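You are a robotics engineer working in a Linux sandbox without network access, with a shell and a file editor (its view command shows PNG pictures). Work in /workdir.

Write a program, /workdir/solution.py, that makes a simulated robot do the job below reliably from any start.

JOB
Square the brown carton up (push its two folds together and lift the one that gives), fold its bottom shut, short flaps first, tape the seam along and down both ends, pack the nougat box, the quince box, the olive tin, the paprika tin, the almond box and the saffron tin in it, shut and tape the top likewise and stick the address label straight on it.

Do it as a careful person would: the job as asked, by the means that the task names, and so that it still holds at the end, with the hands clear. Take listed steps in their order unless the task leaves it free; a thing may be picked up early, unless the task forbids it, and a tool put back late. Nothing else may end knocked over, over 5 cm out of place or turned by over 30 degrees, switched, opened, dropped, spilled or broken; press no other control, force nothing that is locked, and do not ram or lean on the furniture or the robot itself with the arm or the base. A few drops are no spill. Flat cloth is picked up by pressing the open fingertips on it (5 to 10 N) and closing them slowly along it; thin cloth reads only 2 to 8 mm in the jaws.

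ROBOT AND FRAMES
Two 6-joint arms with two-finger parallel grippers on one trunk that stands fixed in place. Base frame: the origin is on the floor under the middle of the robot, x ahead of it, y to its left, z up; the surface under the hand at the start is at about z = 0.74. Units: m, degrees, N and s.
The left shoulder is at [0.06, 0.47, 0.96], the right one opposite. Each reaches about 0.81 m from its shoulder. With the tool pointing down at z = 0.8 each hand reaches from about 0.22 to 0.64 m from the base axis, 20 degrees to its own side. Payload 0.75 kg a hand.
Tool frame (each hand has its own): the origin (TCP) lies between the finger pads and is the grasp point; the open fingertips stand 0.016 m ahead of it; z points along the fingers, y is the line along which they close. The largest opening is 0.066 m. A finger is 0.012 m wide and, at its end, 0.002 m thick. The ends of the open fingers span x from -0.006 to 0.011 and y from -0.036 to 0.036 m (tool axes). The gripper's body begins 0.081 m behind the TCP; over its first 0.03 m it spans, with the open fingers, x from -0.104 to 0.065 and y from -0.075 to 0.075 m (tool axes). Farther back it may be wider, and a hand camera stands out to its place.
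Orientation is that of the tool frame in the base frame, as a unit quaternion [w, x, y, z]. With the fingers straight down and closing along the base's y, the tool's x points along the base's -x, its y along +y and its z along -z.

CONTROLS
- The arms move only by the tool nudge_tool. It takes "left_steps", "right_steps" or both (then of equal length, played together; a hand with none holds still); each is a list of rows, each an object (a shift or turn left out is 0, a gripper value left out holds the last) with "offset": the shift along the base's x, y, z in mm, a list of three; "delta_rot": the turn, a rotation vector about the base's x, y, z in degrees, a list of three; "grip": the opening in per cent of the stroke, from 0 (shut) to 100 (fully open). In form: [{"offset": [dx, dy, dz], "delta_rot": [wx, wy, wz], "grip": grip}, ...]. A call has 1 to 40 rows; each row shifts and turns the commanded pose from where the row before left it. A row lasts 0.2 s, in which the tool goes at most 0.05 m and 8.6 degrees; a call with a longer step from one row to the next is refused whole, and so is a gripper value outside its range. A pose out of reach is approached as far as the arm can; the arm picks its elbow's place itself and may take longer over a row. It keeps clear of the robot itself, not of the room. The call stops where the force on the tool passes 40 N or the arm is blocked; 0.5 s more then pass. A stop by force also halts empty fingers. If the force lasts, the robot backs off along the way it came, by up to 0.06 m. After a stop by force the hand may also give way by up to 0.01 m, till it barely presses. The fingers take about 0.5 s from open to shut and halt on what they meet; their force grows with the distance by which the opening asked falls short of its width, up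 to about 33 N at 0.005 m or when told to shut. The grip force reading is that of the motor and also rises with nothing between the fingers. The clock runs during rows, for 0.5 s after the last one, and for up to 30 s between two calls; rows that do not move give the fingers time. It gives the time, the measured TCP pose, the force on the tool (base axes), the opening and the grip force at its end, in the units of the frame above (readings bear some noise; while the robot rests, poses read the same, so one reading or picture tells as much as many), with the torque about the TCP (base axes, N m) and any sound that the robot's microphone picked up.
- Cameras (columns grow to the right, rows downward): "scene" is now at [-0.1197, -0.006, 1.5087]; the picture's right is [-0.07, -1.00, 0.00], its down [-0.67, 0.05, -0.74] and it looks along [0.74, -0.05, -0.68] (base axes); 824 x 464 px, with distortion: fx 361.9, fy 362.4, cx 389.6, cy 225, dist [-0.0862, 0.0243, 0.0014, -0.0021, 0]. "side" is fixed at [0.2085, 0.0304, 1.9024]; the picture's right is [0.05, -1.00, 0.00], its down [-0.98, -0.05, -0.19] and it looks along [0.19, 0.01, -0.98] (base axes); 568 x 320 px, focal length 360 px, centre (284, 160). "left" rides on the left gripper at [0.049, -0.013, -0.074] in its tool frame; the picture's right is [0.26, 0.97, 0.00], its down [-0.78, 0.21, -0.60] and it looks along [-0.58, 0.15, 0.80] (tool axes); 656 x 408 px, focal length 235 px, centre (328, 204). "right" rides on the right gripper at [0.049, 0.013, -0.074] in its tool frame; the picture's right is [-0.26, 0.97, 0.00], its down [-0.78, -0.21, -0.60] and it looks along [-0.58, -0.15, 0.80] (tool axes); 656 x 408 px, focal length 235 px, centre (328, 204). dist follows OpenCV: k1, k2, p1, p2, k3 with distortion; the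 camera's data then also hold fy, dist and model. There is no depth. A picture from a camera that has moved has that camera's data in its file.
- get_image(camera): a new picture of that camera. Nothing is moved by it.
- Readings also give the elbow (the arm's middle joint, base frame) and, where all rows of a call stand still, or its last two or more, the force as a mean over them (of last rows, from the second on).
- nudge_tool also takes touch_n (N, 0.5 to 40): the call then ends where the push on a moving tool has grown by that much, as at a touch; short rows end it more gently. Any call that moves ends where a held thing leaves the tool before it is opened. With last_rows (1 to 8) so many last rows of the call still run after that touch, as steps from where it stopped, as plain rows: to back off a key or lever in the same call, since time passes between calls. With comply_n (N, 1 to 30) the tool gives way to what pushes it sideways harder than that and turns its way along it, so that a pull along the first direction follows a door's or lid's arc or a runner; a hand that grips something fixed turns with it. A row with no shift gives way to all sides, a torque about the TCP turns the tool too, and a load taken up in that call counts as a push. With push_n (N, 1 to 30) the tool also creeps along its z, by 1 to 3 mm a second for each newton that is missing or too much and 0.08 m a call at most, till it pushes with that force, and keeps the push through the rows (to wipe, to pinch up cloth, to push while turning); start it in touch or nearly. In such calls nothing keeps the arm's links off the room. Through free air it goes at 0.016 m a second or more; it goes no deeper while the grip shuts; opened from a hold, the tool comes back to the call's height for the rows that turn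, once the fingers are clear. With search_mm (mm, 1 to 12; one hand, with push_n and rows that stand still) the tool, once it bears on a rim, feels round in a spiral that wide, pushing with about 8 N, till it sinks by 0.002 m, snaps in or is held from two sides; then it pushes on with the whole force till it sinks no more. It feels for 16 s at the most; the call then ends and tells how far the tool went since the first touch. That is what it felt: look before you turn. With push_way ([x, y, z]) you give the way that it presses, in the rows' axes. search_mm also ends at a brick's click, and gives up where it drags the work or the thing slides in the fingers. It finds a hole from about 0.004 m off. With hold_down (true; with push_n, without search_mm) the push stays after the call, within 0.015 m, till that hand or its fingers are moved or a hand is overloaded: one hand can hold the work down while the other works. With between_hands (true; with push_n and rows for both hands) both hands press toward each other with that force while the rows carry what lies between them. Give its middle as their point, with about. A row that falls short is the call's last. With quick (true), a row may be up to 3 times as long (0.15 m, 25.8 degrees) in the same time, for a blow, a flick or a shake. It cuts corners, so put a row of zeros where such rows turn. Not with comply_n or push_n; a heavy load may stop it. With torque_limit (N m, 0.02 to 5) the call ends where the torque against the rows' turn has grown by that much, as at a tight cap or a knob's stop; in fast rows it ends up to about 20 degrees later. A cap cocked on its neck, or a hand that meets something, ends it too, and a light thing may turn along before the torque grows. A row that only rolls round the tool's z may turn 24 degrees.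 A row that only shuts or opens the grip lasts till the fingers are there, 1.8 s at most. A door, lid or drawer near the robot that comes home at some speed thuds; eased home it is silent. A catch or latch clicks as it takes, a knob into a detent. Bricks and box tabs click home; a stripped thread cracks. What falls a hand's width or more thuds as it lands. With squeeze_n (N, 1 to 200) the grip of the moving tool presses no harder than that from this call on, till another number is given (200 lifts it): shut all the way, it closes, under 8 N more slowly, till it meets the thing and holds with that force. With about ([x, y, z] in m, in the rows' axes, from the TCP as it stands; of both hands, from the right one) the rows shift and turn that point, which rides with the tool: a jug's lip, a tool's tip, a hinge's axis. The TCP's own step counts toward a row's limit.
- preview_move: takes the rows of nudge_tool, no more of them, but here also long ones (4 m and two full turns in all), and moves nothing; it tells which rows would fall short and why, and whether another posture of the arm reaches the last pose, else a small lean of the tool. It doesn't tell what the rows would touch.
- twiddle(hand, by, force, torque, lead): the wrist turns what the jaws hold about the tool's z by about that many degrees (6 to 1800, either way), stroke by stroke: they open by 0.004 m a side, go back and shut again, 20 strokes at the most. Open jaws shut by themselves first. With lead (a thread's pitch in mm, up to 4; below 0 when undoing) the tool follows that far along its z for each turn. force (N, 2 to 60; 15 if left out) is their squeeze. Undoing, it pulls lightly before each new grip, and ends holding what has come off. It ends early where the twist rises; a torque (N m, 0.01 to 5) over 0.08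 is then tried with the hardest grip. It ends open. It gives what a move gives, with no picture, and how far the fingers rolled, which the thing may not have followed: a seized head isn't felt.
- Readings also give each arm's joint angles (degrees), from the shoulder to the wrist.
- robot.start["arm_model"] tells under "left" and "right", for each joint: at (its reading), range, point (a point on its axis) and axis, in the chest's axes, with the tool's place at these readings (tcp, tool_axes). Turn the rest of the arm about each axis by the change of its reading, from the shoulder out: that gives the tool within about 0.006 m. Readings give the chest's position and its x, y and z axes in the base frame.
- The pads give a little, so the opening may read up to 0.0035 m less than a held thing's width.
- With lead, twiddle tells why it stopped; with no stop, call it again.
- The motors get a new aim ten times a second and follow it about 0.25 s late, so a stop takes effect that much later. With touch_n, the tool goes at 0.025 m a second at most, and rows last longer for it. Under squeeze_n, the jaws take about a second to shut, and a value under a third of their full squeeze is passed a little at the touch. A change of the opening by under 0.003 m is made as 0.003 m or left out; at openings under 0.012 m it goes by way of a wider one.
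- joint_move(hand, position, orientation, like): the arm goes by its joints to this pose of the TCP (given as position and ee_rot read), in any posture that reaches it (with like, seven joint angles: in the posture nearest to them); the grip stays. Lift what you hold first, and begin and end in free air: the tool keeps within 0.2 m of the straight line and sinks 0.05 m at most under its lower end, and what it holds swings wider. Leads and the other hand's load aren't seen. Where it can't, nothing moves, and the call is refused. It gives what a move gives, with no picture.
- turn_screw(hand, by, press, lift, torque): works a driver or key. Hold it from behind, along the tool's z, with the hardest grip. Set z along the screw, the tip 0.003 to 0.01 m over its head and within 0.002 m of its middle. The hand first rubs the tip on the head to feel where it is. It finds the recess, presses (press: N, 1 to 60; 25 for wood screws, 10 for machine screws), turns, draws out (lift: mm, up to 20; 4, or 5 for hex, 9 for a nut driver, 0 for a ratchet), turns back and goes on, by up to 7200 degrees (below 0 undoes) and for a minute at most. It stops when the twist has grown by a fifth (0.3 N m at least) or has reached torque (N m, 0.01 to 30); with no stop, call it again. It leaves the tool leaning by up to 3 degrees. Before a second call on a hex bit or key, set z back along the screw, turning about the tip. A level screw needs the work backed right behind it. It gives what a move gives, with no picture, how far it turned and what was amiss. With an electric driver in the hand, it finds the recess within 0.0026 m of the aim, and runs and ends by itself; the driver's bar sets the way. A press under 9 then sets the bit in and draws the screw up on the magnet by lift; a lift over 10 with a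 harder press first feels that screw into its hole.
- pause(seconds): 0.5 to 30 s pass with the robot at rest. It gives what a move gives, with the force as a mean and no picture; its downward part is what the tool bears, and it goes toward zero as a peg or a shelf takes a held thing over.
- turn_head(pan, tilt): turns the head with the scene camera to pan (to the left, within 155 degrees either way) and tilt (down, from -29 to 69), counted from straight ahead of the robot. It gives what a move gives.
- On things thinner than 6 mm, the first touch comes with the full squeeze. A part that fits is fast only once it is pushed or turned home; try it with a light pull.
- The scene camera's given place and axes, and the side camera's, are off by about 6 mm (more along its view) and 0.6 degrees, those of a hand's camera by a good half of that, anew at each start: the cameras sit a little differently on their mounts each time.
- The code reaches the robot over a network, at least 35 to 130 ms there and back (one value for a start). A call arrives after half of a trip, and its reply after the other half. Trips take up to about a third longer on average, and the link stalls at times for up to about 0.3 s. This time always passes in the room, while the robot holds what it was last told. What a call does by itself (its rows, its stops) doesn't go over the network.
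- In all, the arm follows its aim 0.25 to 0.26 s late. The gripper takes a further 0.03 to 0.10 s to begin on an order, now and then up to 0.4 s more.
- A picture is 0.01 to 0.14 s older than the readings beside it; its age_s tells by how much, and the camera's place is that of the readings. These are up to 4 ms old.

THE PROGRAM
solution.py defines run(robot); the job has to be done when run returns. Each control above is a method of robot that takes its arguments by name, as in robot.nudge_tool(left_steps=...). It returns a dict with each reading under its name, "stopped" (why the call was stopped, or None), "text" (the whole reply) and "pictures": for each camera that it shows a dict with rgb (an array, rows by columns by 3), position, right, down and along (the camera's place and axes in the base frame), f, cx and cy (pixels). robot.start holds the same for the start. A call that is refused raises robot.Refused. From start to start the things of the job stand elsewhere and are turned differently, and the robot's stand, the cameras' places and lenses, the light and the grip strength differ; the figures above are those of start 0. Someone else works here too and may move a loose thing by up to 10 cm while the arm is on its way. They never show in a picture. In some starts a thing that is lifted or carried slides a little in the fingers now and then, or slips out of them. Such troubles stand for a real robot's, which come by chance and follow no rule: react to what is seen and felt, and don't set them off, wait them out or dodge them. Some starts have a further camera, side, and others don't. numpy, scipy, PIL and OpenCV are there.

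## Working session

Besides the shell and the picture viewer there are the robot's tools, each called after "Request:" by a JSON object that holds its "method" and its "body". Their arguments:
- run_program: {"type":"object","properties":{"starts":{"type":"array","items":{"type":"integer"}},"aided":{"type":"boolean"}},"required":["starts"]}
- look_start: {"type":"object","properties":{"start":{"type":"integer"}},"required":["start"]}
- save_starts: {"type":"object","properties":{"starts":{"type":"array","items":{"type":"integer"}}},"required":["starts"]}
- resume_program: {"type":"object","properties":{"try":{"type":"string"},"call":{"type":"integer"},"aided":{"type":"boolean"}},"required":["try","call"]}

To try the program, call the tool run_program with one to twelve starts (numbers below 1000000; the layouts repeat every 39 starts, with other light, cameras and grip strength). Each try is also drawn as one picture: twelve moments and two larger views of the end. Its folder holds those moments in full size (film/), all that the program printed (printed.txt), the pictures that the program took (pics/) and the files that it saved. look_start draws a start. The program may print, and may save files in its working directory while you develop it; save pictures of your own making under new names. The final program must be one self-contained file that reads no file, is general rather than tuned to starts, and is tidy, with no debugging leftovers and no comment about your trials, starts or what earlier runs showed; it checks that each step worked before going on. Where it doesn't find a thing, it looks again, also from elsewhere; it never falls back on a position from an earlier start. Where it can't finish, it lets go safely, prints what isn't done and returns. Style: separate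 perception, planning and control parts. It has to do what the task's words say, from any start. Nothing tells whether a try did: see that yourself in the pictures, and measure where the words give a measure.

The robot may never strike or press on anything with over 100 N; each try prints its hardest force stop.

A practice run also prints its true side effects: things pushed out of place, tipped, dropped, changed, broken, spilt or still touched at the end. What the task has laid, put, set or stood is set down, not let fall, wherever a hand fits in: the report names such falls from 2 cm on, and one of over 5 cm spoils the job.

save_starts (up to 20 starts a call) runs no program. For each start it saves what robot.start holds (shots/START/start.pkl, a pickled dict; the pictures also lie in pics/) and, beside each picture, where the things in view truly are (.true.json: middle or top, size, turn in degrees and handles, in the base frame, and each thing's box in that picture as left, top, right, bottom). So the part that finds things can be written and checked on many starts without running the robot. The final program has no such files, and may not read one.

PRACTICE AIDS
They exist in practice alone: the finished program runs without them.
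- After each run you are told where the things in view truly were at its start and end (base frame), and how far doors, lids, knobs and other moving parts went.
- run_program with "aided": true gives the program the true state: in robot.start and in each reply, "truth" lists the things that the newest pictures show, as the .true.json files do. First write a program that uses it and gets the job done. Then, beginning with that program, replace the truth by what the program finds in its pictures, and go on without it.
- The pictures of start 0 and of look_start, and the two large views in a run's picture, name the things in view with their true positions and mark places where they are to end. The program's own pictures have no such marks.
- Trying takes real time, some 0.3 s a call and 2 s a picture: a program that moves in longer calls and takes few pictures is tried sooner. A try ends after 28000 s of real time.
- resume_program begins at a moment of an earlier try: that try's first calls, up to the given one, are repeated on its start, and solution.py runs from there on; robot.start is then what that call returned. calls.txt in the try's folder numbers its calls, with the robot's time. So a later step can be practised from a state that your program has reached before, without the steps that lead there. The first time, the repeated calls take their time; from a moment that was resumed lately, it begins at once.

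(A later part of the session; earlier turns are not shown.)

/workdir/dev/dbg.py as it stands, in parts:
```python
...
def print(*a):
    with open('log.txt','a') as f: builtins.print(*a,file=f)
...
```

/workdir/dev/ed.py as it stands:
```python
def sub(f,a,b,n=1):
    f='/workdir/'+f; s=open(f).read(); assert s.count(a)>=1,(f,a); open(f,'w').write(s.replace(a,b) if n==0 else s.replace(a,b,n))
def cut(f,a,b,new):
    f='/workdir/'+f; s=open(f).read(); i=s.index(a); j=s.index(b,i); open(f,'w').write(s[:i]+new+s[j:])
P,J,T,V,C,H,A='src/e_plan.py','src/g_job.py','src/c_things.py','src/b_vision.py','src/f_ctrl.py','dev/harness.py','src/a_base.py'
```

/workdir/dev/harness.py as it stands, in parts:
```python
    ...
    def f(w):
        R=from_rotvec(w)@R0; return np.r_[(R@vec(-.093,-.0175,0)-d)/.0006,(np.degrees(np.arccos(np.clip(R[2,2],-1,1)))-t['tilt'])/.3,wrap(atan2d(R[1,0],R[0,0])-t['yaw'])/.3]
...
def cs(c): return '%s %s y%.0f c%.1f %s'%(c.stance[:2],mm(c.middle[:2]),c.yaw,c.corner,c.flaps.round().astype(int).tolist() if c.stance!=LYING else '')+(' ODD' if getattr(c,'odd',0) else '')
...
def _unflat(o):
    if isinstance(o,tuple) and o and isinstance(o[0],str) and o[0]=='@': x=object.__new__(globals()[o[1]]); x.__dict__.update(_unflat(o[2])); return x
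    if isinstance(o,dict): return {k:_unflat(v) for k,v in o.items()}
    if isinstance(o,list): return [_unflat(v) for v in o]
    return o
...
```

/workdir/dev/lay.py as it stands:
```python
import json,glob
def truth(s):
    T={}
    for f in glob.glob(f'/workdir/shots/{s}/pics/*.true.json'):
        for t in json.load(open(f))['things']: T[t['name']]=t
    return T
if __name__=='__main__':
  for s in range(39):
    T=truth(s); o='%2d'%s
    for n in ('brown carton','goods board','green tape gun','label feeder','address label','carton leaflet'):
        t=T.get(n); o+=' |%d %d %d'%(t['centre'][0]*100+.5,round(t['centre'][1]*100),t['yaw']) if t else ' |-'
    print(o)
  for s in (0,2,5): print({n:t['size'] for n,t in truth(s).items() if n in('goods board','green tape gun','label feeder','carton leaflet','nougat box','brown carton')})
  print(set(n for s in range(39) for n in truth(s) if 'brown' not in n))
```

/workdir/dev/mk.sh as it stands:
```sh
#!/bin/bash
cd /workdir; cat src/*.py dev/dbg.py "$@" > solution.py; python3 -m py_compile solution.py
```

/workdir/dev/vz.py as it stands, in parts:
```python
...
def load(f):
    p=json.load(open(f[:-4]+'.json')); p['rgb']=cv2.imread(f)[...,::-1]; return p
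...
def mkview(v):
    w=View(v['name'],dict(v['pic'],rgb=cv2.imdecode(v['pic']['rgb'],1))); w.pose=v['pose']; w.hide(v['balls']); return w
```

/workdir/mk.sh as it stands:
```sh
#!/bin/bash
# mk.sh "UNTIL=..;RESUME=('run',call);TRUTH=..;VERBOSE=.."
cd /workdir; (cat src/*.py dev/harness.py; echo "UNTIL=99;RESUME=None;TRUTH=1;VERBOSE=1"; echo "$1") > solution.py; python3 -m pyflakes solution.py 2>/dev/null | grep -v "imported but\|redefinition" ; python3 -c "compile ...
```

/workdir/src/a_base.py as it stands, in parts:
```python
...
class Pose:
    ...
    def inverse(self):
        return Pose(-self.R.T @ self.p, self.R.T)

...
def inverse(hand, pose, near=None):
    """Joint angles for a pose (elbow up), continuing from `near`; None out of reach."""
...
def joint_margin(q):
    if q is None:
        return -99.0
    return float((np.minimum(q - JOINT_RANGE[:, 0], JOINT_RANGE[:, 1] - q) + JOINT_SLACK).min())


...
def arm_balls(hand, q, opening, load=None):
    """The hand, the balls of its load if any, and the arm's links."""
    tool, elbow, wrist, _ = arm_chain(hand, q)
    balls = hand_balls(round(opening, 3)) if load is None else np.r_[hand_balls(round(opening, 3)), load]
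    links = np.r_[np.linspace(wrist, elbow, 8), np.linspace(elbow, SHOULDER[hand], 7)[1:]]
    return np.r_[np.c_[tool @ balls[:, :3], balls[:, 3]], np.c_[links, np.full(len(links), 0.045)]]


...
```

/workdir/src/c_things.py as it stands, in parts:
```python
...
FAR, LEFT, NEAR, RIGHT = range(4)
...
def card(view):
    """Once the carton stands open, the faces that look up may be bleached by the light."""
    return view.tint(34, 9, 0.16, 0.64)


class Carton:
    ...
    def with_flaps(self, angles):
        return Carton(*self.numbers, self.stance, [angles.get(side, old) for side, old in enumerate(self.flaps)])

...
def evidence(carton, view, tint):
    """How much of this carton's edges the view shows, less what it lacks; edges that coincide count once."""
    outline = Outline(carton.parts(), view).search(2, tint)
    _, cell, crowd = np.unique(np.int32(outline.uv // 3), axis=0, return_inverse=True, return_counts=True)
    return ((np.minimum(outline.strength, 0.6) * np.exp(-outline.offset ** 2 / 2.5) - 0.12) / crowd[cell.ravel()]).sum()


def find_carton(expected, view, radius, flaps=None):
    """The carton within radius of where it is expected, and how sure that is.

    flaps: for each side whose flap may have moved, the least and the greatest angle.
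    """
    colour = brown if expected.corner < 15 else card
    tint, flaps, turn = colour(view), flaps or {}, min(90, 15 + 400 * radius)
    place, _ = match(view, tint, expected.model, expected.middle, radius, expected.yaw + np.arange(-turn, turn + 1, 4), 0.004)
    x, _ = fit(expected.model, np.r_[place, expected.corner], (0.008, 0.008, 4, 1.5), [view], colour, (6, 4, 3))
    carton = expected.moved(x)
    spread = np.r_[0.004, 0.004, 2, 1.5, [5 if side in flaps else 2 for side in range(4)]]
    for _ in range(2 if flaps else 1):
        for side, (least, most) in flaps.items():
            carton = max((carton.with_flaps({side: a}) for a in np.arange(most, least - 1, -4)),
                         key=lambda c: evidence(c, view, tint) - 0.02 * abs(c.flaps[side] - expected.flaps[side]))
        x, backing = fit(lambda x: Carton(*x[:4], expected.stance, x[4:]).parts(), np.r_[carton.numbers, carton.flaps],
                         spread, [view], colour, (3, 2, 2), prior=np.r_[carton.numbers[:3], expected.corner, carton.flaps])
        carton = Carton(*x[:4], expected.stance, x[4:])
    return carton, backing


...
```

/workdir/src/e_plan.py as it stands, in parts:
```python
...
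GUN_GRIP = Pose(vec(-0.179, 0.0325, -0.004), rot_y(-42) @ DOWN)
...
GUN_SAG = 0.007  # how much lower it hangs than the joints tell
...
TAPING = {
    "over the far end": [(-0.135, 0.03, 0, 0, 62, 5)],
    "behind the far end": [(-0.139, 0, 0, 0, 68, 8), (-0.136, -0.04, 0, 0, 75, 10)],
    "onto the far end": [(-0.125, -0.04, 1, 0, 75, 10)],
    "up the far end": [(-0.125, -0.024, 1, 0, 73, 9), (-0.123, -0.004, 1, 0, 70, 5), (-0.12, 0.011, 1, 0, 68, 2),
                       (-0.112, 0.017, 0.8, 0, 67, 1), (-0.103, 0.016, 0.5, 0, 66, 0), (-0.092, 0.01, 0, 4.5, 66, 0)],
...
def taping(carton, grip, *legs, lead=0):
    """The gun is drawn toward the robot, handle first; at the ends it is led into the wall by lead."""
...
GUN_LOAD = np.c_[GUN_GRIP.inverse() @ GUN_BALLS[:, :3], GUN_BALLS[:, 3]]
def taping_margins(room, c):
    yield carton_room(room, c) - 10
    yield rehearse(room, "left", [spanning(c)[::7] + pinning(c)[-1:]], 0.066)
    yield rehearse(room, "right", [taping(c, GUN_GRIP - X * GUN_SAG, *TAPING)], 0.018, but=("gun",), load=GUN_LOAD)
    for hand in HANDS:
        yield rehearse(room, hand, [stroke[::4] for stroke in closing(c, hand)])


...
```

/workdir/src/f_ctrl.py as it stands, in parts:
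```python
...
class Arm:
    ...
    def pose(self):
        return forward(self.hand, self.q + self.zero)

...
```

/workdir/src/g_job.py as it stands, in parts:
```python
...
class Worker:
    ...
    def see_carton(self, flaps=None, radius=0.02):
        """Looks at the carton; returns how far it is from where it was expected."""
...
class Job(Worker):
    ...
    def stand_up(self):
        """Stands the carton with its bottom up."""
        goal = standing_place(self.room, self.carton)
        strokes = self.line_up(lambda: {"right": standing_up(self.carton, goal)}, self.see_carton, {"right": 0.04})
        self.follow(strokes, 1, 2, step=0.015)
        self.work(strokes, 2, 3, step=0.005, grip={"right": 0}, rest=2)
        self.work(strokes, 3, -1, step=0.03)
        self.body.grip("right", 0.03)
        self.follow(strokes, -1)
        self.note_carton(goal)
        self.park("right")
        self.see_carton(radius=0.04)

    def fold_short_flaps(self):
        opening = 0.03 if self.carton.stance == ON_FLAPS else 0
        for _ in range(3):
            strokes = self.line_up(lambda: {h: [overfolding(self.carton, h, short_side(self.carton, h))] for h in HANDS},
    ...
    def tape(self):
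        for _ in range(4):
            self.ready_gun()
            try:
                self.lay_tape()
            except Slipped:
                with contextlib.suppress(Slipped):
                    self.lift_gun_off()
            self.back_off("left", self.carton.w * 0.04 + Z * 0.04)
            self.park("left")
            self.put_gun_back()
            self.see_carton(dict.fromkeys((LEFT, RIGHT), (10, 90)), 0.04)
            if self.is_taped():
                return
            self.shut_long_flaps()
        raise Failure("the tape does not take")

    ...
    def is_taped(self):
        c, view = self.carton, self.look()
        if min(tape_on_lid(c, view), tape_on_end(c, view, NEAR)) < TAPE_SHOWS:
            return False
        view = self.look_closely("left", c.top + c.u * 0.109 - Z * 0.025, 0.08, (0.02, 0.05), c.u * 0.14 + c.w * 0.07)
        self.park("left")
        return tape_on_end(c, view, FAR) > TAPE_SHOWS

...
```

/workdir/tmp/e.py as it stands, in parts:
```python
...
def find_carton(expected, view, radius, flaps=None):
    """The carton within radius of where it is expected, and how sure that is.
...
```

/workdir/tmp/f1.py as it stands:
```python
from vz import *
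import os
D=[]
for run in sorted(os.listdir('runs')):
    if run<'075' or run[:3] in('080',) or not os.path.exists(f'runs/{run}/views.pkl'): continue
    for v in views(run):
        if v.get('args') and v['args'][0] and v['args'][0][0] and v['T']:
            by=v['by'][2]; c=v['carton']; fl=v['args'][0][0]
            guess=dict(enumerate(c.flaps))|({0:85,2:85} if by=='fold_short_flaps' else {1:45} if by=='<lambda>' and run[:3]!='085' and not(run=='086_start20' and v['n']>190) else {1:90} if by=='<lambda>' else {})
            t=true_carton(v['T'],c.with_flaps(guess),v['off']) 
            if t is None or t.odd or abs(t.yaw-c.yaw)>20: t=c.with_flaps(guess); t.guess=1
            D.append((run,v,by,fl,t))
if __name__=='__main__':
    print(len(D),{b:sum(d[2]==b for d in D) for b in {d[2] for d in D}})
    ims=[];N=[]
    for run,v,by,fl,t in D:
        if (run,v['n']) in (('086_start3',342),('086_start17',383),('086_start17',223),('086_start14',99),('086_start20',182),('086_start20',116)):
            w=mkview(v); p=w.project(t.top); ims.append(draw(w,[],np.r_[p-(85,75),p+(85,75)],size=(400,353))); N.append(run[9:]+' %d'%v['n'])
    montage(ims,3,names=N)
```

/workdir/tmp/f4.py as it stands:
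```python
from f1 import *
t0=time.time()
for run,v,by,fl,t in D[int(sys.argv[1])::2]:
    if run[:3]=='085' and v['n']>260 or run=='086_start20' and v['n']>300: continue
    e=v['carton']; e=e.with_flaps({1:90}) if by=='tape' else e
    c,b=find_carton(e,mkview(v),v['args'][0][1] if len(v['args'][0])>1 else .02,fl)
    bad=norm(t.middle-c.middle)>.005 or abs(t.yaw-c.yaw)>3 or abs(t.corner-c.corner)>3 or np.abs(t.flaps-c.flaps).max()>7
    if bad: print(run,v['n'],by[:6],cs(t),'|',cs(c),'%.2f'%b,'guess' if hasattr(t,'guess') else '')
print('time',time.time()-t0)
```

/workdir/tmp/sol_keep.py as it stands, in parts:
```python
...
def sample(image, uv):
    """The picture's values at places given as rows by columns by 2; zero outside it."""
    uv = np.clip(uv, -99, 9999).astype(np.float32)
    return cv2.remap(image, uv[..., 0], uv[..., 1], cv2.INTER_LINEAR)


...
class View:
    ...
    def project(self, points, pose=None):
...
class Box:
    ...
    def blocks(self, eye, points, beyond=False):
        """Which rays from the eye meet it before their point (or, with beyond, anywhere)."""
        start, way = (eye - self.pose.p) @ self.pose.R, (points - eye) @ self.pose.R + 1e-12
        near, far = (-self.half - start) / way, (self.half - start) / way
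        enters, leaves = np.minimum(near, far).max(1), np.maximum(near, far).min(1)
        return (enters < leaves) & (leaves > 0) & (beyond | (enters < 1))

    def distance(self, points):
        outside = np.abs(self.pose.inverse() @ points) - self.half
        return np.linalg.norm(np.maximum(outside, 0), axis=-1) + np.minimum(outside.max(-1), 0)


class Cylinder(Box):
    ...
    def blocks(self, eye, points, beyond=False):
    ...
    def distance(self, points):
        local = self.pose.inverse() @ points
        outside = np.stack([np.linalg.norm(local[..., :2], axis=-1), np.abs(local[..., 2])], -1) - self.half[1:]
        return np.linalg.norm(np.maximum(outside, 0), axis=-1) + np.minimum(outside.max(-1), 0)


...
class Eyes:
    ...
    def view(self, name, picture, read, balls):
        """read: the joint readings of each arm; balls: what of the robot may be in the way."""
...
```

View /workdir/tmp/a.png

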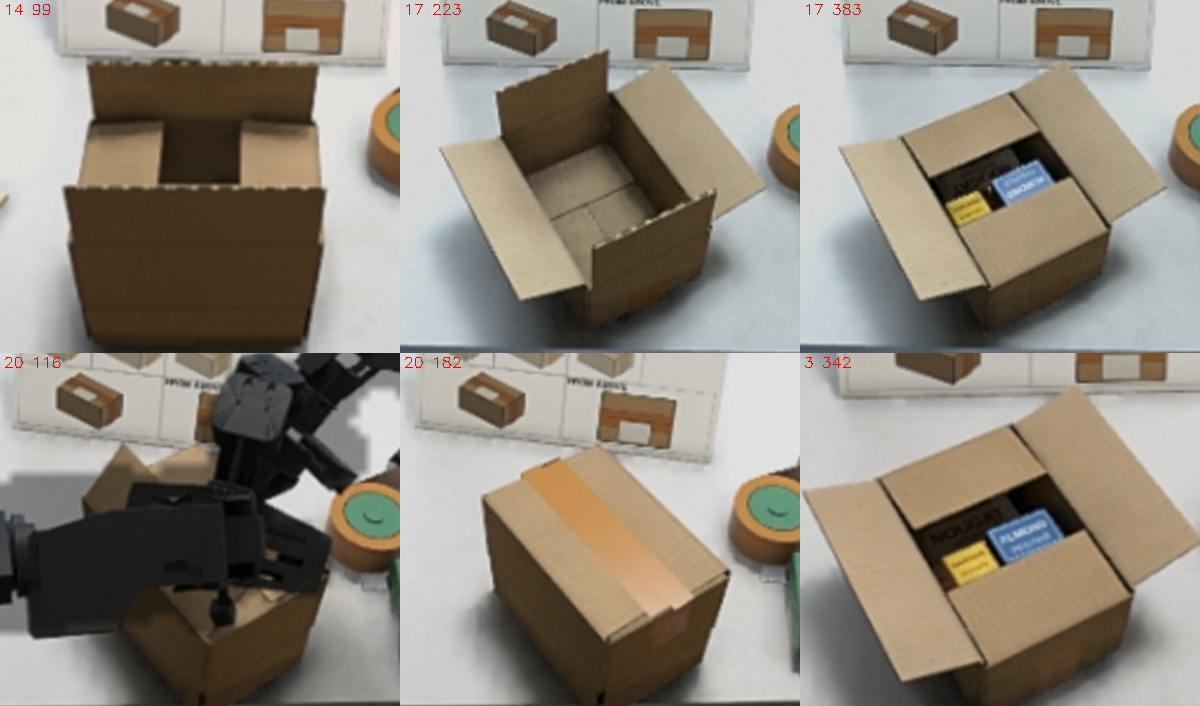

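```bash
cd /workdir && export PYTHONPATH=dev:tmp:$PYTHONPATH OMP_NUM_THREADS=1 && cat > tmp/f5.py <<'E'
from f1 import *
def shade(c,view,side):
    parts=c.parts(); f=parts[side]; eye=view.pose.p
    n=f.pose.R[:,1]*np.sign((eye-f.pose.p)@f.pose.R[:,1])
    pts=f.pose@(np.array([(x,0,z) for x in np.linspace(-.8,.8,7) for z in (-.5,0,.5)])*f.half)+n*.003
    uv=view.project(pts)[None]; ok=~np.any([p.blocks(eye,pts) for p in parts],0)&(sample(view.clear,uv)[0]>.99)
    return n[2],np.median(sample(view.value,uv)[0][ok]) if ok.sum()>3 else np.nan
R=[]
for run,v,by,fl,t in D:
    if run[:3]=='085' and v['n']>260 or run=='086_start20' and v['n']>300: continue
    w=mkview(v)
    for side in range(4): R.append((*shade(t,w,side),run,v['n'],side))
R=[r for r in R if not np.isnan(r[1])]
for lo,hi in ((-1,-.1),(-.1,.2),(.2,.5),(.5,.8),(.8,.97),(.97,1.01)):
    x=[r[1] for r in R if lo<=r[0]<hi]; print(lo,hi,len(x),np.percentile(x,[0,10,50,90,100])*100 if x else '')
for run,v,by,fl,t in D:
    for key,side,rng in ((('086_start17',353),2,range(90,-1,-6)),(('086_start17',223),3,range(-90,0,6)),(('086_start3',191),1,range(90,0,-6)),(('086_start20',182),1,range(90,0,-6))):
        if (run,v['n'])==key:
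            w=mkview(v); c,_=find_carton(t,w,.01); c=c.with_flaps(dict(enumerate(t.flaps)))
            print(key,np.array(rng)); print(np.array([evidence(c.with_flaps({side:a}),w,card(w)) for a in rng])); print(np.array([shade(c.with_flaps({side:a}),w,side) for a in rng]).T*100)
E
python3 tmp/f5.py
```

```text
-1 -0.1 0 
-0.1 0.2 32 [25.3 30.5 33.8 36.3 39.5]
0.2 0.5 0 
0.5 0.8 0 
0.8 0.97 16 [78.2 78.4 82.8 90.5 90.6]
0.97 1.01 34 [70.  72.5 79.1 87.5 90.9]
('086_start17', 223) [-90 -84 -78 -72 -66 -60 -54 -48 -42 -36 -30 -24 -18 -12  -6]
[57.6 65.4 69.9 66.3 62.1 66.5 66.3 68.9 70.9 68.2 63.  60.4 59.8 59.1 58.9]
[[100.   99.5  97.8  95.1  91.4  86.6  80.9  74.3  66.9  58.8  50.   40.7  30.9  20.8  10.5]
 [ 78.5  78.6  78.7  78.4  78.   77.8  77.7  77.5  77.2  77.1  77.3  77.2  76.8  76.8  76.4]]
('086_start17', 353) [90 84 78 72 66 60 54 48 42 36 30 24 18 12  6  0]
[65.9 69.2 64.9 64.2 64.  62.9 61.8 62.2 62.7 71.  70.8 66.1 65.1 65.7 64.6 64.1]
[[100.   99.5  97.8  95.1  91.4  86.6  80.9  74.3  66.9  58.8  50.   40.7  30.9  20.8  10.5   0. ]
 [ 77.9  77.9  77.8  78.1  78.   77.9  77.8  77.9  77.7  77.6  77.6  77.3  77.4  77.   76.5  76. ]]
('086_start20', 182) [90 84 78 72 66 60 54 48 42 36 30 24 18 12  6]
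[36.9 36.8 38.2 36.3 44.2 44.  44.2 44.6 45.2 45.4 44.7 43.3 42.3 44.8 41.7]
[[100.   99.5  97.8  95.1  91.4  86.6  80.9  74.3  66.9  58.8  50.   40.7  30.9  20.8  10.5]
 [ 87.9  87.8  87.8  88.3  88.3  88.1  88.1  88.1  88.3  88.1  87.9  87.2  87.   86.6  86.4]]
('086_start3', 191) [90 84 78 72 66 60 54 48 42 36 30 24 18 12  6]
[48.8 51.7 50.  47.8 54.2 54.9 54.7 54.8 55.7 57.  56.9 56.  55.9 59.3 54.5]
[[100.   99.5  97.8  95.1  91.4  86.6  80.9  74.3  66.9  58.8  50.   40.7  30.9  20.8  10.5]
 [ 84.9  85.   84.8  85.   85.2  85.   85.   85.   85.1  84.9  84.7  84.4  84.   84.   83.3]]
```

```bash
cd /workdir && export PYTHONPATH=dev:tmp:$PYTHONPATH OMP_NUM_THREADS=1 && cat > tmp/e.py <<'E'
from ed import *
sub(T,'''def find_carton(expected, view, radius, flaps=None):''','''def wrong_shade(carton, view, side):
    """How much brighter or darker a flap shows than its slope allows: the light comes from above."""
    parts, eye = carton.parts(), view.pose.p
    flap = parts[side]
    face = flap.pose.R[:, 1] * np.sign((eye - flap.pose.p) @ flap.pose.R[:, 1])
    points = flap.pose @ (flap.half * [(x, 0, z) for x in np.linspace(-0.8, 0.8, 7) for z in (-0.5, 0, 0.5)]) + face * 0.003
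    uv = view.project(points)[None]
    seen = ~np.any([part.blocks(eye, points) for part in parts], axis=0) & (sample(view.clear, uv)[0] > 0.99)
    shade = np.median(sample(view.value, uv)[0, seen]) if seen.sum() > 3 else np.nan
    return np.nan_to_num(np.clip(abs(shade - 0.33 - 0.45 * max(face[2], 0)) - 0.08, 0, 0.2))


def find_carton(expected, view, radius, flaps=None):''')
sub(T,'''key=lambda c: evidence(c, view, tint) - 0.02 * abs(c.flaps[side] - expected.flaps[side]))''','''key=lambda c: evidence(c, view, tint) - 50 * wrong_shade(c, view, side)
                         - min(0.1 * abs(c.flaps[side] - expected.flaps[side]), 3))''')
E
python3 tmp/e.py; (python3 tmp/f4.py 0 & python3 tmp/f4.py 1; wait)
cat > tmp/f6.py <<'E'
from f1 import *
# wrong expectations: does it notice?
for run,v,by,fl,t in D:
    if by in('splay','turn_over'):
        w=mkview(v); c,b=find_carton(t.with_flaps({0:80,2:80}),w,.02,{0:(-20,100),2:(-20,100)}); print(run,by,t.flaps,c.flaps)
        if by=='turn_over': c,b=find_carton(t.with_flaps({1:-73,3:-73}),w,.02,{1:(-110,20),3:(-110,20)}); print('   ',t.flaps,c.flaps)
E
python3 tmp/f6.py
```

```text
077_start3 116 <lambd on [358, -72] y33 c88.4 [90, 45, 90, 88] | on [359, -75] y31 c90.6 [90, 34, 90, 90] 0.71 
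085_start3 200 <lambd on [356, -70] y33 c87.7 [90, 90, 90, 90] | on [355, -70] y33 c88.2 [90, 34, 90, 89] 0.69 
086_start20 116 <lambd on [359, -53] y34 c88.0 [90, 45, 90, 88] | on [359, -58] y34 c91.0 [90, 35, 90, 90] 0.79 
086_start20 194 <lambd on [358, -51] y34 c87.2 [90, 90, 90, 90] | on [356, -54] y32 c89.7 [90, 33, 90, 90] 0.71 
086_start20 266 <lambd on [357, -50] y34 c87.2 [90, 90, 90, 90] | on [352, -49] y35 c88.2 [90, 38, 90, 90] 0.72 
time 12.687239408493042
085_start3 185 tape on [356, -70] y33 c87.7 [90, 89, 90, 90] | on [354, -71] y32 c88.9 [90, 67, 90, 82] 0.86 
086_start20 182 tape on [358, -51] y34 c87.2 [90, 89, 90, 90] | on [354, -53] y34 c89.1 [90, 67, 90, 82] 0.85 
086_start20 256 tape on [357, -50] y34 c87.2 [90, 90, 90, 90] | on [354, -52] y34 c88.9 [90, 67, 90, 82] 0.90 
086_start3 191 tape on [356, -56] y33 c88.0 [90, 90, 90, 90] | on [353, -58] y33 c89.3 [90, 67, 90, 82] 0.91 
time 16.97327470779419
077_start3 turn_over [ 0.   0.  -0.   0.7] [ 2.1  1.  -1.4  2.5]
    [ 0.   0.  -0.   0.7] [ 1.6  0.9 -1.2  2.5]
083_start3 turn_over [ 0.   0.  -0.   0.6] [ 1.1  0.7 -0.7  2.1]
    [ 0.   0.  -0.   0.6] [ 0.9  1.1 -0.4  1.9]
086_start17 turn_over [0. 0. 0. 0.] [ 3.1  1.  -1.5  2.1]
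    [0. 0. 0. 0.] [ 1.6  0.9 -1.3  2.4]
086_start17 splay [  2.9 -70.7  -2.8 -74.5] [  2.8 -68.7  -4.5 -75.8]
086_start3 turn_over [ 0.   0.  -0.   0.4] [ 1.2  0.8 -1.2  2. ]
    [ 0.   0.  -0.   0.4] [ 0.8  0.7 -0.7  2. ]
086_start3 splay [  2.1 -73.   -0.  -71.3] [  1.4 -71.5  -2.9 -72.3]
```

```bash
cd /workdir && export PYTHONPATH=dev:tmp:$PYTHONPATH OMP_NUM_THREADS=1 && cat > tmp/e.py <<'E'
from ed import *
sub(J,'''            self.see_carton(dict.fromkeys((LEFT, RIGHT), (10, 90)), 0.04)
            if self.is_taped():
                return
''','''            self.see_carton(radius=0.04)
            if self.is_taped():
                return
            self.see_carton(dict.fromkeys((LEFT, RIGHT), (10, 90)), 0.04)
''')
E
python3 tmp/e.py; cat dev/lg.sh; ./mk.sh "RESUME=[('086_start3',328),('086_start17',338),('086_start14',124)];VERBOSE=1"
```

```text
#!/bin/bash
# compact logs: lg.sh 086
for d in /workdir/runs/$1*; do echo "## $(basename $d)"; grep -v "^ *$\|^Traceback\|^    [a-z(]\|^cpu" $d/log.txt | sed 's/File "solution.py", line [0-9]*, //; s/<run_path>.//; s/^== \([a-z]*\) .* call/=\1/; s/stopped in row//; s/the commanded pose.*measured one//' | awk '/^=/{printf "%s%s ", (p?"":""), $0; p=1; next} {if(p)print ""; p=0; print}END{print ""}' | cut -c1-${2:-170}; done
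```

Request:
{"method": "resume_program", "body": {"try": "086_start3", "call": 328, "aided": true}}

```text
start 3: the program ran to its end; ended at 735 s after 47 calls; force stops 0; side effects: pc gun is still touched; parcel back top is still touched; parcel front top is still touched; picture: runs/087_start3/film.png
truly, at the start (base frame, m): brown carton middle [0.348, -0.019, 0.742], turned -118.0 degrees; nougat box middle [0.568, 0.365, 0.762], turned -76.0 degrees; brown carton inside top [0.311, 0.001, 0.813], turned -118.0 degrees; quince box middle [0.478, 0.396, 0.767], turned -76.0 degrees; olive tin middle [0.503, 0.295, 0.765], turned -76.0 degrees; paprika tin middle [0.398, 0.386, 0.77], turned -76.0 degrees; almond box middle [0.425, 0.276, 0.768], turned -76.0 degrees; saffron tin middle [0.35, 0.316, 0.762], turned -76.0 degrees; address label middle [0.33, -0.521, 0.815], turned -75.0 degrees; goods board middle [0.471, 0.341, 0.745], turned -76.0 degrees; brown carton left wall middle [0.364, 0.012, 0.748], turned to 2.0 degrees (shut 90.0, open 0.0); brown carton left top flap middle [0.435, -0.026, 0.748], turned to 0.0 degrees (shut 90.0, open 0.0); brown carton front top flap middle [0.421, -0.059, 0.742], turned to 0.0 degrees (shut 90.0, open 0.0); brown carton back wall middle [0.281, -0.142, 0.751], turned to 178.0 degrees (shut 90.0, open 0.0); brown carton left bottom flap middle [0.294, 0.05, 0.748], turned to 0.0 degrees (shut 90.0, open 0.0); brown carton front bottom flap middle [0.274, 0.021, 0.742], turned to 0.0 degrees (shut 90.0, open 0.0)
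truly, at the end (base frame, m): brown carton middle [0.323, 0.033, 0.79], turned 27.0 degrees; nougat box middle [0.409, -0.006, 0.759], turned -63.0 degrees; brown carton inside top [0.355, -0.031, 0.748], turned 27.0 degrees; quince box middle [0.379, -0.056, 0.76], turned -72.0 degrees; olive tin middle [0.294, -0.038, 0.762], turned -62.0 degrees; paprika tin middle [0.341, 0.004, 0.763], turned -61.0 degrees; almond box middle [0.371, -0.056, 0.795], turned -63.0 degrees; saffron tin middle [0.346, -0.006, 0.795], turned -62.0 degrees; address label middle [0.33, -0.521, 0.815], turned -75.0 degrees; brown carton left top flap middle [0.293, -0.062, 0.834], turned to 90.2 degrees (shut 90.0, open 0.0); green tape gun middle [0.39, -0.31, 0.867], turned 10.0 degrees; brown carton back top flap middle [0.375, -0.062, 0.838], turned to 90.4 degrees (shut 90.0, open 0.0); brown carton left wall middle [0.262, -0.079, 0.79], turned to 88.4 degrees (shut 90.0, open 0.0); brown carton front top flap middle [0.339, 0.001, 0.841], turned to 85.5 degrees (shut 90.0, open 0.0); brown carton back wall middle [0.391, -0.093, 0.79], turned to 91.6 degrees (shut 90.0, open 0.0); brown carton left bottom flap middle [0.293, -0.062, 0.745], turned to 89.7 degrees (shut 90.0, open 0.0)
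truly, parts that move: brown carton left wall turns from 90 (shut) to 0 (open) degrees: 2 at the start, 2 to 135 on the way, 88.4 at the end; brown carton left top flap turns from 90 (shut) to 0 (open) degrees: 0 at the start, -0.2 to 139.3 on the way, 90.2 at the end; brown carton front top flap turns from 90 (shut) to 0 (open) degrees: 0 at the start, -123.7 to 85.6 on the way, 85.5 at the end; brown carton back wall turns from 90 (shut) to 0 (open) degrees: 178 at the start, 45 to 178 on the way, 91.6 at the end; brown carton left bottom flap turns from 90 (shut) to 0 (open) degrees: 0 at the start, 0 to 141.3 on the way, 89.7 at the end; brown carton front bottom flap turns from 90 (shut) to 0 (open) degrees: 0 at the start, 0 to 90.4 on the way, 90.1 at the end; brown carton back top flap turns from 90 (shut) to 0 (open) degrees: 0 at the start, -122 to 90.4 on the way, 90.4 at the end; brown carton back bottom flap turns from 90 (shut) to 0 (open) degrees: 0 at the start, -7.7 to 90.4 on the way, 90.1 at the end
```

```bash
cd /workdir && dev/lg.sh 087 220; ls runs | tail -3
```

```text
## 087_start3
=folding 328 t631 
  line_up 331 up [369, -27] y27 c92.0 [0, -72, 0, -71] d [0, -1] 0.2 0.2
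  fold_short_flaps 342 ? up [368, -28] y27 c92.5 [84, -70, 82, -73]
  line_up 345 up [369, -27] y27 c92.0 [87, -72, 84, -71] d [-1, -1] 0.1 0.5
  <lambda> 353 up [378, -45] y33 c91.6 [90, 22, 90, 90] d [-2, 0] 0.5 0.8
  <lambda> 355 up [378, -45] y33 c91.6 [90, 22, 90, 90] d [-2, -1] 0.4 1.2
  shut_long_flaps 360 up [366, -31] y27 c91.6 [90, 86, 90, 90] d [-1, -1] -0.5 0.9
=taping 360 t717 
  in run
  in tape
  in ready_gun
  in approach
Failure: the right hand has no room to work

086_start20
086_start3
087_start3
```

View /workdir/runs/087_start3/film.png

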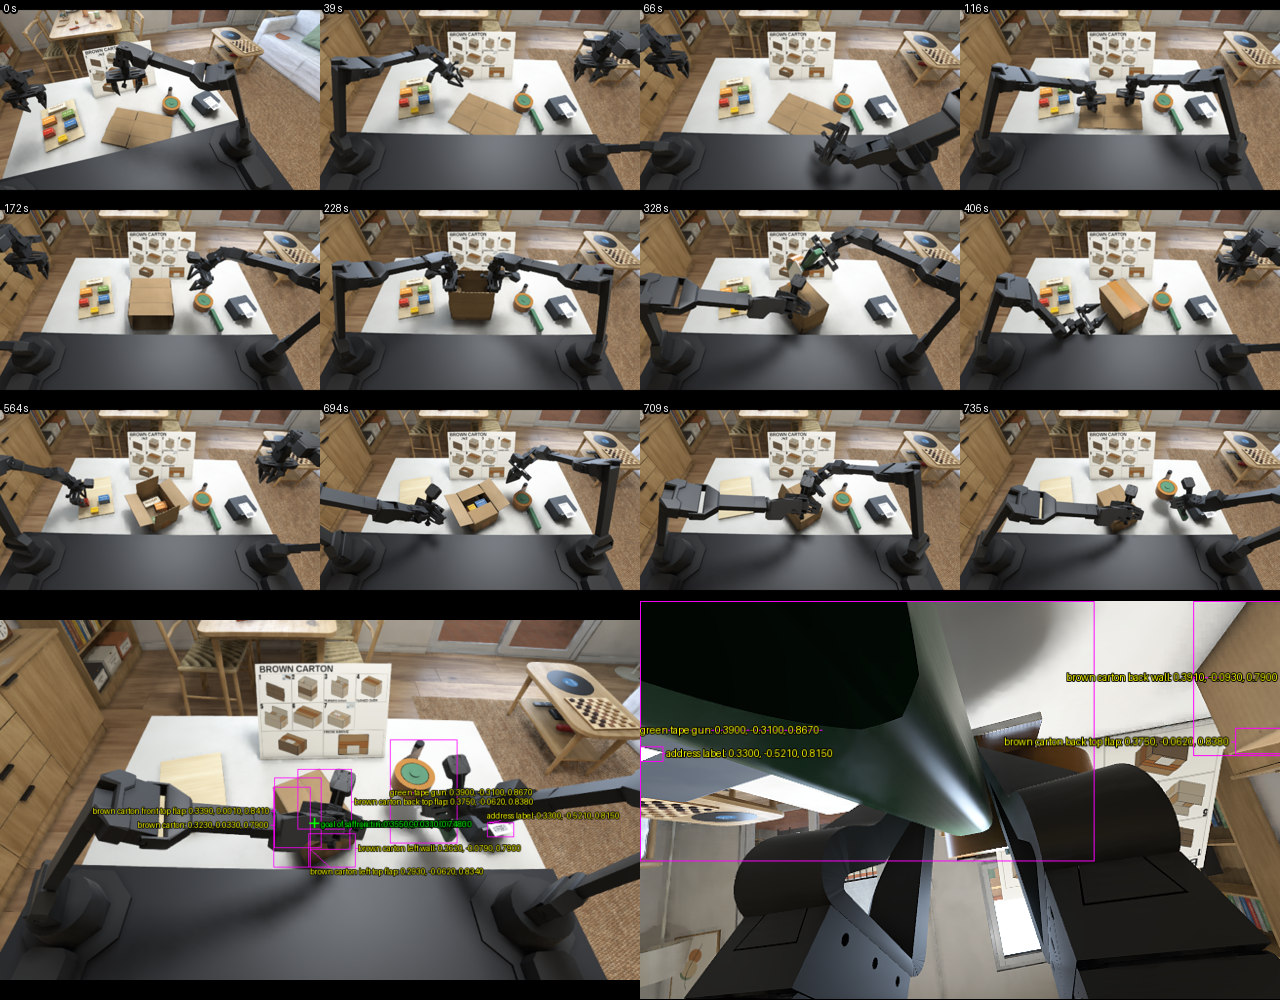

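```bash
cd /workdir && export PYTHONPATH=dev:tmp:$PYTHONPATH OMP_NUM_THREADS=1 && cat > tmp/r1.py <<'E'
from vz import *
S=_unflat(pickle.load(open('runs/087_start3/snaps.pkl','rb'))[360]); c=S['carton']; room=S['room']
print(cs(c),list(room.things))
st=taping(c,GUN_GRIP-X*GUN_SAG,*TAPING); names=[k for k in TAPING for r in TAPING[k]]
q=inverse('right',st[0][0])
for n,(p,_) in zip(names,st):
    q=inverse('right',p,q)
    if q is None: print(n,None); break
    b=arm_balls('right',q,.018,GUN_LOAD)
    g={k:min(part.distance(b[:,:3]).min() if 0 else (part.distance(b[:,:3])-b[:,3]).min() for part in P) for k,P in room.things.items() if k not in('carton','gun')}
    print(n,q,'%.0f'%joint_margin(q),{k:int(v*1000) for k,v in g.items() if v<.03})
print(list(taping_margins(room,c)))
E
python3 tmp/r1.py; cat src/a_base.py | sed -n 95,224p
```

```text
class Pose:
    """A place p and axes R."""

    def __init__(self, p, R):
        self.p, self.R = np.asarray(p, float), R

    def __matmul__(self, other):
        if isinstance(other, Pose):
            return Pose(self.p + self.R @ other.p, self.R @ other.R)
        return np.asarray(other, float) @ self.R.T + self.p

    def __add__(self, shift):
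        return Pose(self.p + shift, self.R)

    def __sub__(self, shift):
        return Pose(self.p - shift, self.R)

    def inverse(self):
        return Pose(-self.R.T @ self.p, self.R.T)

    def turned(self, R, about):
        return Pose(about + R @ (self.p - about), R @ self.R)

    def gap(self, other):
        return norm(other.p - self.p), norm(to_rotvec(other.R @ self.R.T))

    def towards(self, other, part):
        turn = from_rotvec(to_rotvec(other.R @ self.R.T) * part)
        return Pose(self.p + (other.p - self.p) * part, turn @ self.R)


UPPER_ARM, FOREARM, HAND_LENGTH, ELBOW_SKEW = 0.3058, 0.300, 0.1997, 11.28
SHOULDER = {"left": vec(0.06, 0.47, 0.96), "right": vec(0.06, -0.47, 0.96)}
MIRROR = {"left": -1, "right": 1}
JOINT_RANGE = np.array([[-175, 175], [-104, 70], [2, 178], [-175, 175], [-105, 126], [-175, 175]], float)
JOINT_SLACK = vec(0, 0, 0, 0, 0, 7)  # a roll that falls so far short does no harm
WRIST_TO_TOOL = np.array([[0, 0, 1], [0, 1, 0], [-1, 0, 0]], float)
TIP = 0.016
DOWN = frame(-Z, y=Y)


def arm_chain(hand, q):
    """The tool's pose, the elbow, the wrist and the six joint axes."""
    m = MIRROR[hand]
    R1 = rot_z(m * q[0])
    R2 = R1 @ rot_y(q[1] + ELBOW_SKEW - 90)
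    R3 = R2 @ rot_y(q[2] - ELBOW_SKEW)
    R4 = R3 @ rot_x(m * q[3])
    R6 = R4 @ rot_y(q[4]) @ rot_x(m * q[5])
    elbow = SHOULDER[hand] + R2[:, 0] * UPPER_ARM
    wrist = elbow + R3[:, 0] * FOREARM
    axes = np.array([m * Z, R1[:, 1], R1[:, 1], m * R3[:, 0], R4[:, 1], m * R6[:, 0]])
    return Pose(wrist + R6[:, 0] * HAND_LENGTH, R6 @ WRIST_TO_TOOL), elbow, wrist, axes


def forward(hand, q):
    return arm_chain(hand, q)[0]


def inverse(hand, pose, near=None):
    """Joint angles for a pose (elbow up), continuing from `near`; None out of reach."""
    m = MIRROR[hand]
    d = pose.p - pose.R[:, 2] * HAND_LENGTH - SHOULDER[hand]
    span = norm(d)
    if not 0.1 < span < UPPER_ARM + FOREARM - 1e-4:
        return None
    swing = atan2d(d[1], d[0])
    bend = np.degrees(np.arccos((span ** 2 - UPPER_ARM ** 2 - FOREARM ** 2) / (2 * UPPER_ARM * FOREARM)))
    rise = atan2d(d[2], np.hypot(d[0], d[1])) + atan2d(FOREARM * sind(bend), UPPER_ARM + FOREARM * cosd(bend))
    M = (rot_z(swing) @ rot_y(bend - rise)).T @ pose.R @ WRIST_TO_TOOL.T
    q = vec(m * swing, 90 - rise - ELBOW_SKEW, bend + ELBOW_SKEW, m * atan2d(M[1, 0], -M[2, 0]),
            np.degrees(np.arccos(np.clip(M[0, 0], -1, 1))), m * atan2d(M[0, 1], M[0, 2]))
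    if near is None:
        return q
    flipped = q * vec(1, 1, 1, 1, -1, 1) + vec(0, 0, 0, 180, 0, 180)
    return min((near + wrap(c - near) for c in (q, flipped)), key=lambda c: norm(c - near))


def flip(q):
    """The wrist's other posture for the same pose."""
    return wrap(q * vec(1, 1, 1, 1, -1, 1) + vec(0, 0, 0, 180, 0, 180))


def joint_path(hand, start, end):
    """Even steps by the joints."""
    marks = [forward(hand, start + (end - start) * k / 4) for k in range(5)]
    longest = max(max(np.array(m.gap(n)) / (0.036, 6.5)) for m, n in zip(marks, marks[1:]))
    count = int(np.ceil(max(4 * longest, np.abs(end - start).max() / 9, 1e-6)))
    return [start + (end - start) * (k + 1) / count for k in range(count)]


def joint_margin(q):
    if q is None:
        return -99.0
    return float((np.minimum(q - JOINT_RANGE[:, 0], JOINT_RANGE[:, 1] - q) + JOINT_SLACK).min())


def at_tips(point, R, ahead=TIP):
    """The tool's pose that has the middle between the fingertips at this point."""
    return Pose(point - R[:, 2] * ahead, R)


@functools.cache
def hand_balls(opening):
    """The hand as balls (x, y, z, radius) in the tool's axes."""
    fingers = [(0.0025, side * (opening / 2 + 0.7 * r - 0.004), z, r) for side in (-1, 1)
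               for z, r in zip(np.linspace(0.009, -0.066, 8), np.linspace(0.008, 0.023, 8))]
    rail = [(0, y, -0.1, 0.027) for y in (-0.055, -0.025, 0.025, 0.055)]
    cameras = [(-0.078, 0, -0.105, 0.032), (-0.04, 0, -0.12, 0.022), (0.048, 0, -0.095, 0.021)]
    return np.array(fingers + rail + cameras + [(0, 0, -0.135, 0.038), (0, 0, -0.175, 0.036)])


def arm_balls(hand, q, opening, load=None):
    """The hand, the balls of its load if any, and the arm's links."""
    tool, elbow, wrist, _ = arm_chain(hand, q)
    balls = hand_balls(round(opening, 3)) if load is None else np.r_[hand_balls(round(opening, 3)), load]
    links = np.r_[np.linspace(wrist, elbow, 8), np.linspace(elbow, SHOULDER[hand], 7)[1:]]
    return np.r_[np.c_[tool @ balls[:, :3], balls[:, 3]], np.c_[links, np.full(len(links), 0.045)]]


HAND_HULL = np.array([(x, y, z) for x in (-0.104, 0.065) for y in (-0.075, 0.075) for z in (-0.081, -0.111)]
                     + [(x, y, z) for x in (-0.03, 0.03) for y in (-0.03, 0.03) for z in (-0.16, -0.23)]
                     + [(0, y, TIP) for y in (-0.036, 0.036)])
PLATFORM_FRONT, PLATFORM_TOP = 0.185, 0.83


def platform_clearance(pose):
    """How far the hand keeps from the platform that the arms stand on."""
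    hull = pose @ HAND_HULL
    return float(np.maximum(hull[:, 0] - PLATFORM_FRONT, hull[:, 2] - PLATFORM_TOP).min())Traceback (most recent call last):
  File "/workdir/tmp/r1.py", line 2, in <module>
    S=_unflat(pickle.load(open('runs/087_start3/snaps.pkl','rb'))[360]); c=S['carton']; room=S['room']
      ^^^^^^^
NameError: name '_unflat' is not defined
```

```bash
cd /workdir && export PYTHONPATH=dev:tmp:$PYTHONPATH OMP_NUM_THREADS=1 && sed -i 's/^from vz import \*/from vz import *\nfrom vz import _unflat/' tmp/r1.py && cat >> dev/vz.py <<'E'
def snap(run,n): return _unflat(pickle.load(open(f'/workdir/runs/{run}/snaps.pkl','rb'))[n])
E
python3 tmp/r1.py
```

```text
up [365, -31] y26 c92.5 [90, 90, 90, 90] ['table', 'platform', 'leaflet', 'carton', 'board', 'feeder', 'gun']
over the far end [41.2 26.6 69.8 48.5 52.4 77.2] 43 {}
behind the far end [40.6 33.6 61.8 46.2 55.3 85.2] 36 {}
behind the far end [39.6 41.8 53.4 45.5 59.5 91.5] 28 {}
onto the far end [39.8 38.9 58.5 46.5 57.7 89.8] 31 {}
up the far end [40.1 36.4 60.2 46.4 57.5 88.3] 34 {}
up the far end [39.9 33.7 61.9 47.4 59.3 83.6] 36 {}
up the far end [39.6 31.7 63.  48.2 61.  80.2] 38 {}
up the far end [39.7 29.  66.6 49.  60.3 77.9] 41 {}
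up the far end [39.9 26.5 71.3 50.4 58.9 74.5] 44 {}
up the far end [40.2 24.4 75.8 51.5 57.2 72.5] 46 {}
to the left hand [41.8 14.7 90.6 54.  52.7 68.7] 55 {}
past the middle [ 48.2  -5.  120.9  67.6  36.6  48.8] 57 {}
to the near edge [ 59.7 -19.6 143.5 100.4  21.3  12.9] 35 {}
round the near edge [ 66.3 -23.7 150.2 125.3  17.2 -11.4] 28 {}
round the near edge [ 70.6 -25.  153.8 145.4  16.9 -30.8] 24 {}
round the near edge [ 73.2 -24.  156.3 159.1  19.6 -44. ] 16 {}
round the near edge [ 75.6 -19.1 159.7 171.3  28.3 -56.6] 4 {'platform': 29}
('near end', 20) [ 73.6 -17.7 159.  167.7  29.1 -54.2] 7 {}
('near end', 31) [ 73.6 -14.6 159.8 169.1  33.  -55.8] 6 {'platform': 27}
('near end', 42) [ 73.6 -11.3 160.5 170.1  37.  -57.1] 5 {'platform': 23}
('near end', 53) [ 73.6  -7.7 161.1 170.9  41.1 -58.1] 4 {'table': 24, 'platform': 20}
('near end', 62) [ 73.6  -4.6 161.5 171.5  44.4 -58.9] 3 {'table': 15, 'platform': 15}
off [ 74.3 -13.  160.6 168.9  33.6 -53.3] 6 {'table': 27, 'platform': 11}
off [ 71.9 -23.6 155.6 146.8  17.8 -29.2] 22 {'platform': 25}
off [  64.5  -31.2  138.3  232.6  -22.9 -111.5] -58 {}
[np.float64(48.813685875275524), np.float64(13.173106683698983), -57.5604830608182, np.float64(10.66734744944246), 33.18023326488954]
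```

```bash
cd /workdir && export PYTHONPATH=dev:tmp:$PYTHONPATH OMP_NUM_THREADS=1 && cat tmp/t3.py; python3 tmp/t3.py 087_start3 "340<n<365"; sed -n '343,362p' runs/087_start3/calls.txt | cut -c1-150; tail -32 runs/087_start3/calls.txt | cut -c1-140
```

```text
from vz import *
import sys
ims=[];N=[]
for v in views(sys.argv[1]):
    if v['name']!='scene' or not eval(sys.argv[2],{'n':v['n']}): continue
    t=true_carton(v['T'],v['carton'],v['off']); c=v['carton']; l=v['tools']['left'].p-c.top; g=v['T'].get('green tape gun'); g=g and true_gun(g,v['off'])
    print(v['n'],v['by'][0][:14],t and cs(t),'| left',mm([-l@c.u,l@c.w,l[2]]),g and g.p[2]>.8 and gs(g,c)+' est '+gs(v['tools']['right']@v['grip'].inverse(),c))
    w=mkview(v); w.clear[:]=1; p=w.project(c.top); ims.append(draw(w,[],np.r_[p-(110,120),p+(110,90)],size=(330,315))); N.append(v['n'])
montage(ims,min(4,len(ims)),names=N)
342 see_carton None | left [-194, 461, 219] False
345 see_carton up [369, -27] y27 c92.0 [87, -72, 84, -71] | left [11, 185, 66] False
353 see_carton up [378, -45] y33 c91.6 [90, 22, 90, 90] | left [75, 27, 83] None
355 see_carton up [378, -45] y33 c91.6 [90, 22, 90, 90] | left [72, 25, 83] None
360 see_carton up [366, -31] y27 c91.6 [90, 86, 90, 90] | left [74, -1, 18] None
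364 see_gun up [366, -31] y27 c91.6 [90, 86, 90, 90] | left [70, -27, 18] False
343 688.4 s nudge_tool
344 693.4 s nudge_tool
345 693.5 s get_image
346 695.0 s nudge_tool
347 695.8 s nudge_tool
348 696.6 s nudge_tool
349 697.5 s nudge_tool
350 703.6 s nudge_tool
351 705.8 s nudge_tool
352 707.0 s nudge_tool
353 707.1 s get_image
354 708.7 s nudge_tool
355 708.9 s get_image
356 710.2 s nudge_tool
357 711.2 s nudge_tool
358 714.9 s nudge_tool
359 717.9 s nudge_tool
360 718.0 s get_image
361 721.4 s nudge_tool
362 722.7 s joint_move
344 693.4 s nudge_tool
345 693.5 s get_image
346 695.0 s nudge_tool
347 695.8 s nudge_tool
348 696.6 s nudge_tool
349 697.5 s nudge_tool
350 703.6 s nudge_tool
351 705.8 s nudge_tool
352 707.0 s nudge_tool
353 707.1 s get_image
354 708.7 s nudge_tool
355 708.9 s get_image
356 710.2 s nudge_tool
357 711.2 s nudge_tool
358 714.9 s nudge_tool
359 717.9 s nudge_tool
360 718.0 s get_image
361 721.4 s nudge_tool
362 722.7 s joint_move
363 724.3 s nudge_tool
364 724.5 s get_image
365 724.8 s get_image
366 725.8 s nudge_tool
367 726.7 s nudge_tool
368 727.5 s nudge_tool
369 728.3 s nudge_tool
370 729.5 s nudge_tool
371 730.4 s nudge_tool
372 731.2 s nudge_tool
373 732.0 s nudge_tool
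374 733.0 s nudge_tool
375 734.9 s nudge_tool
```

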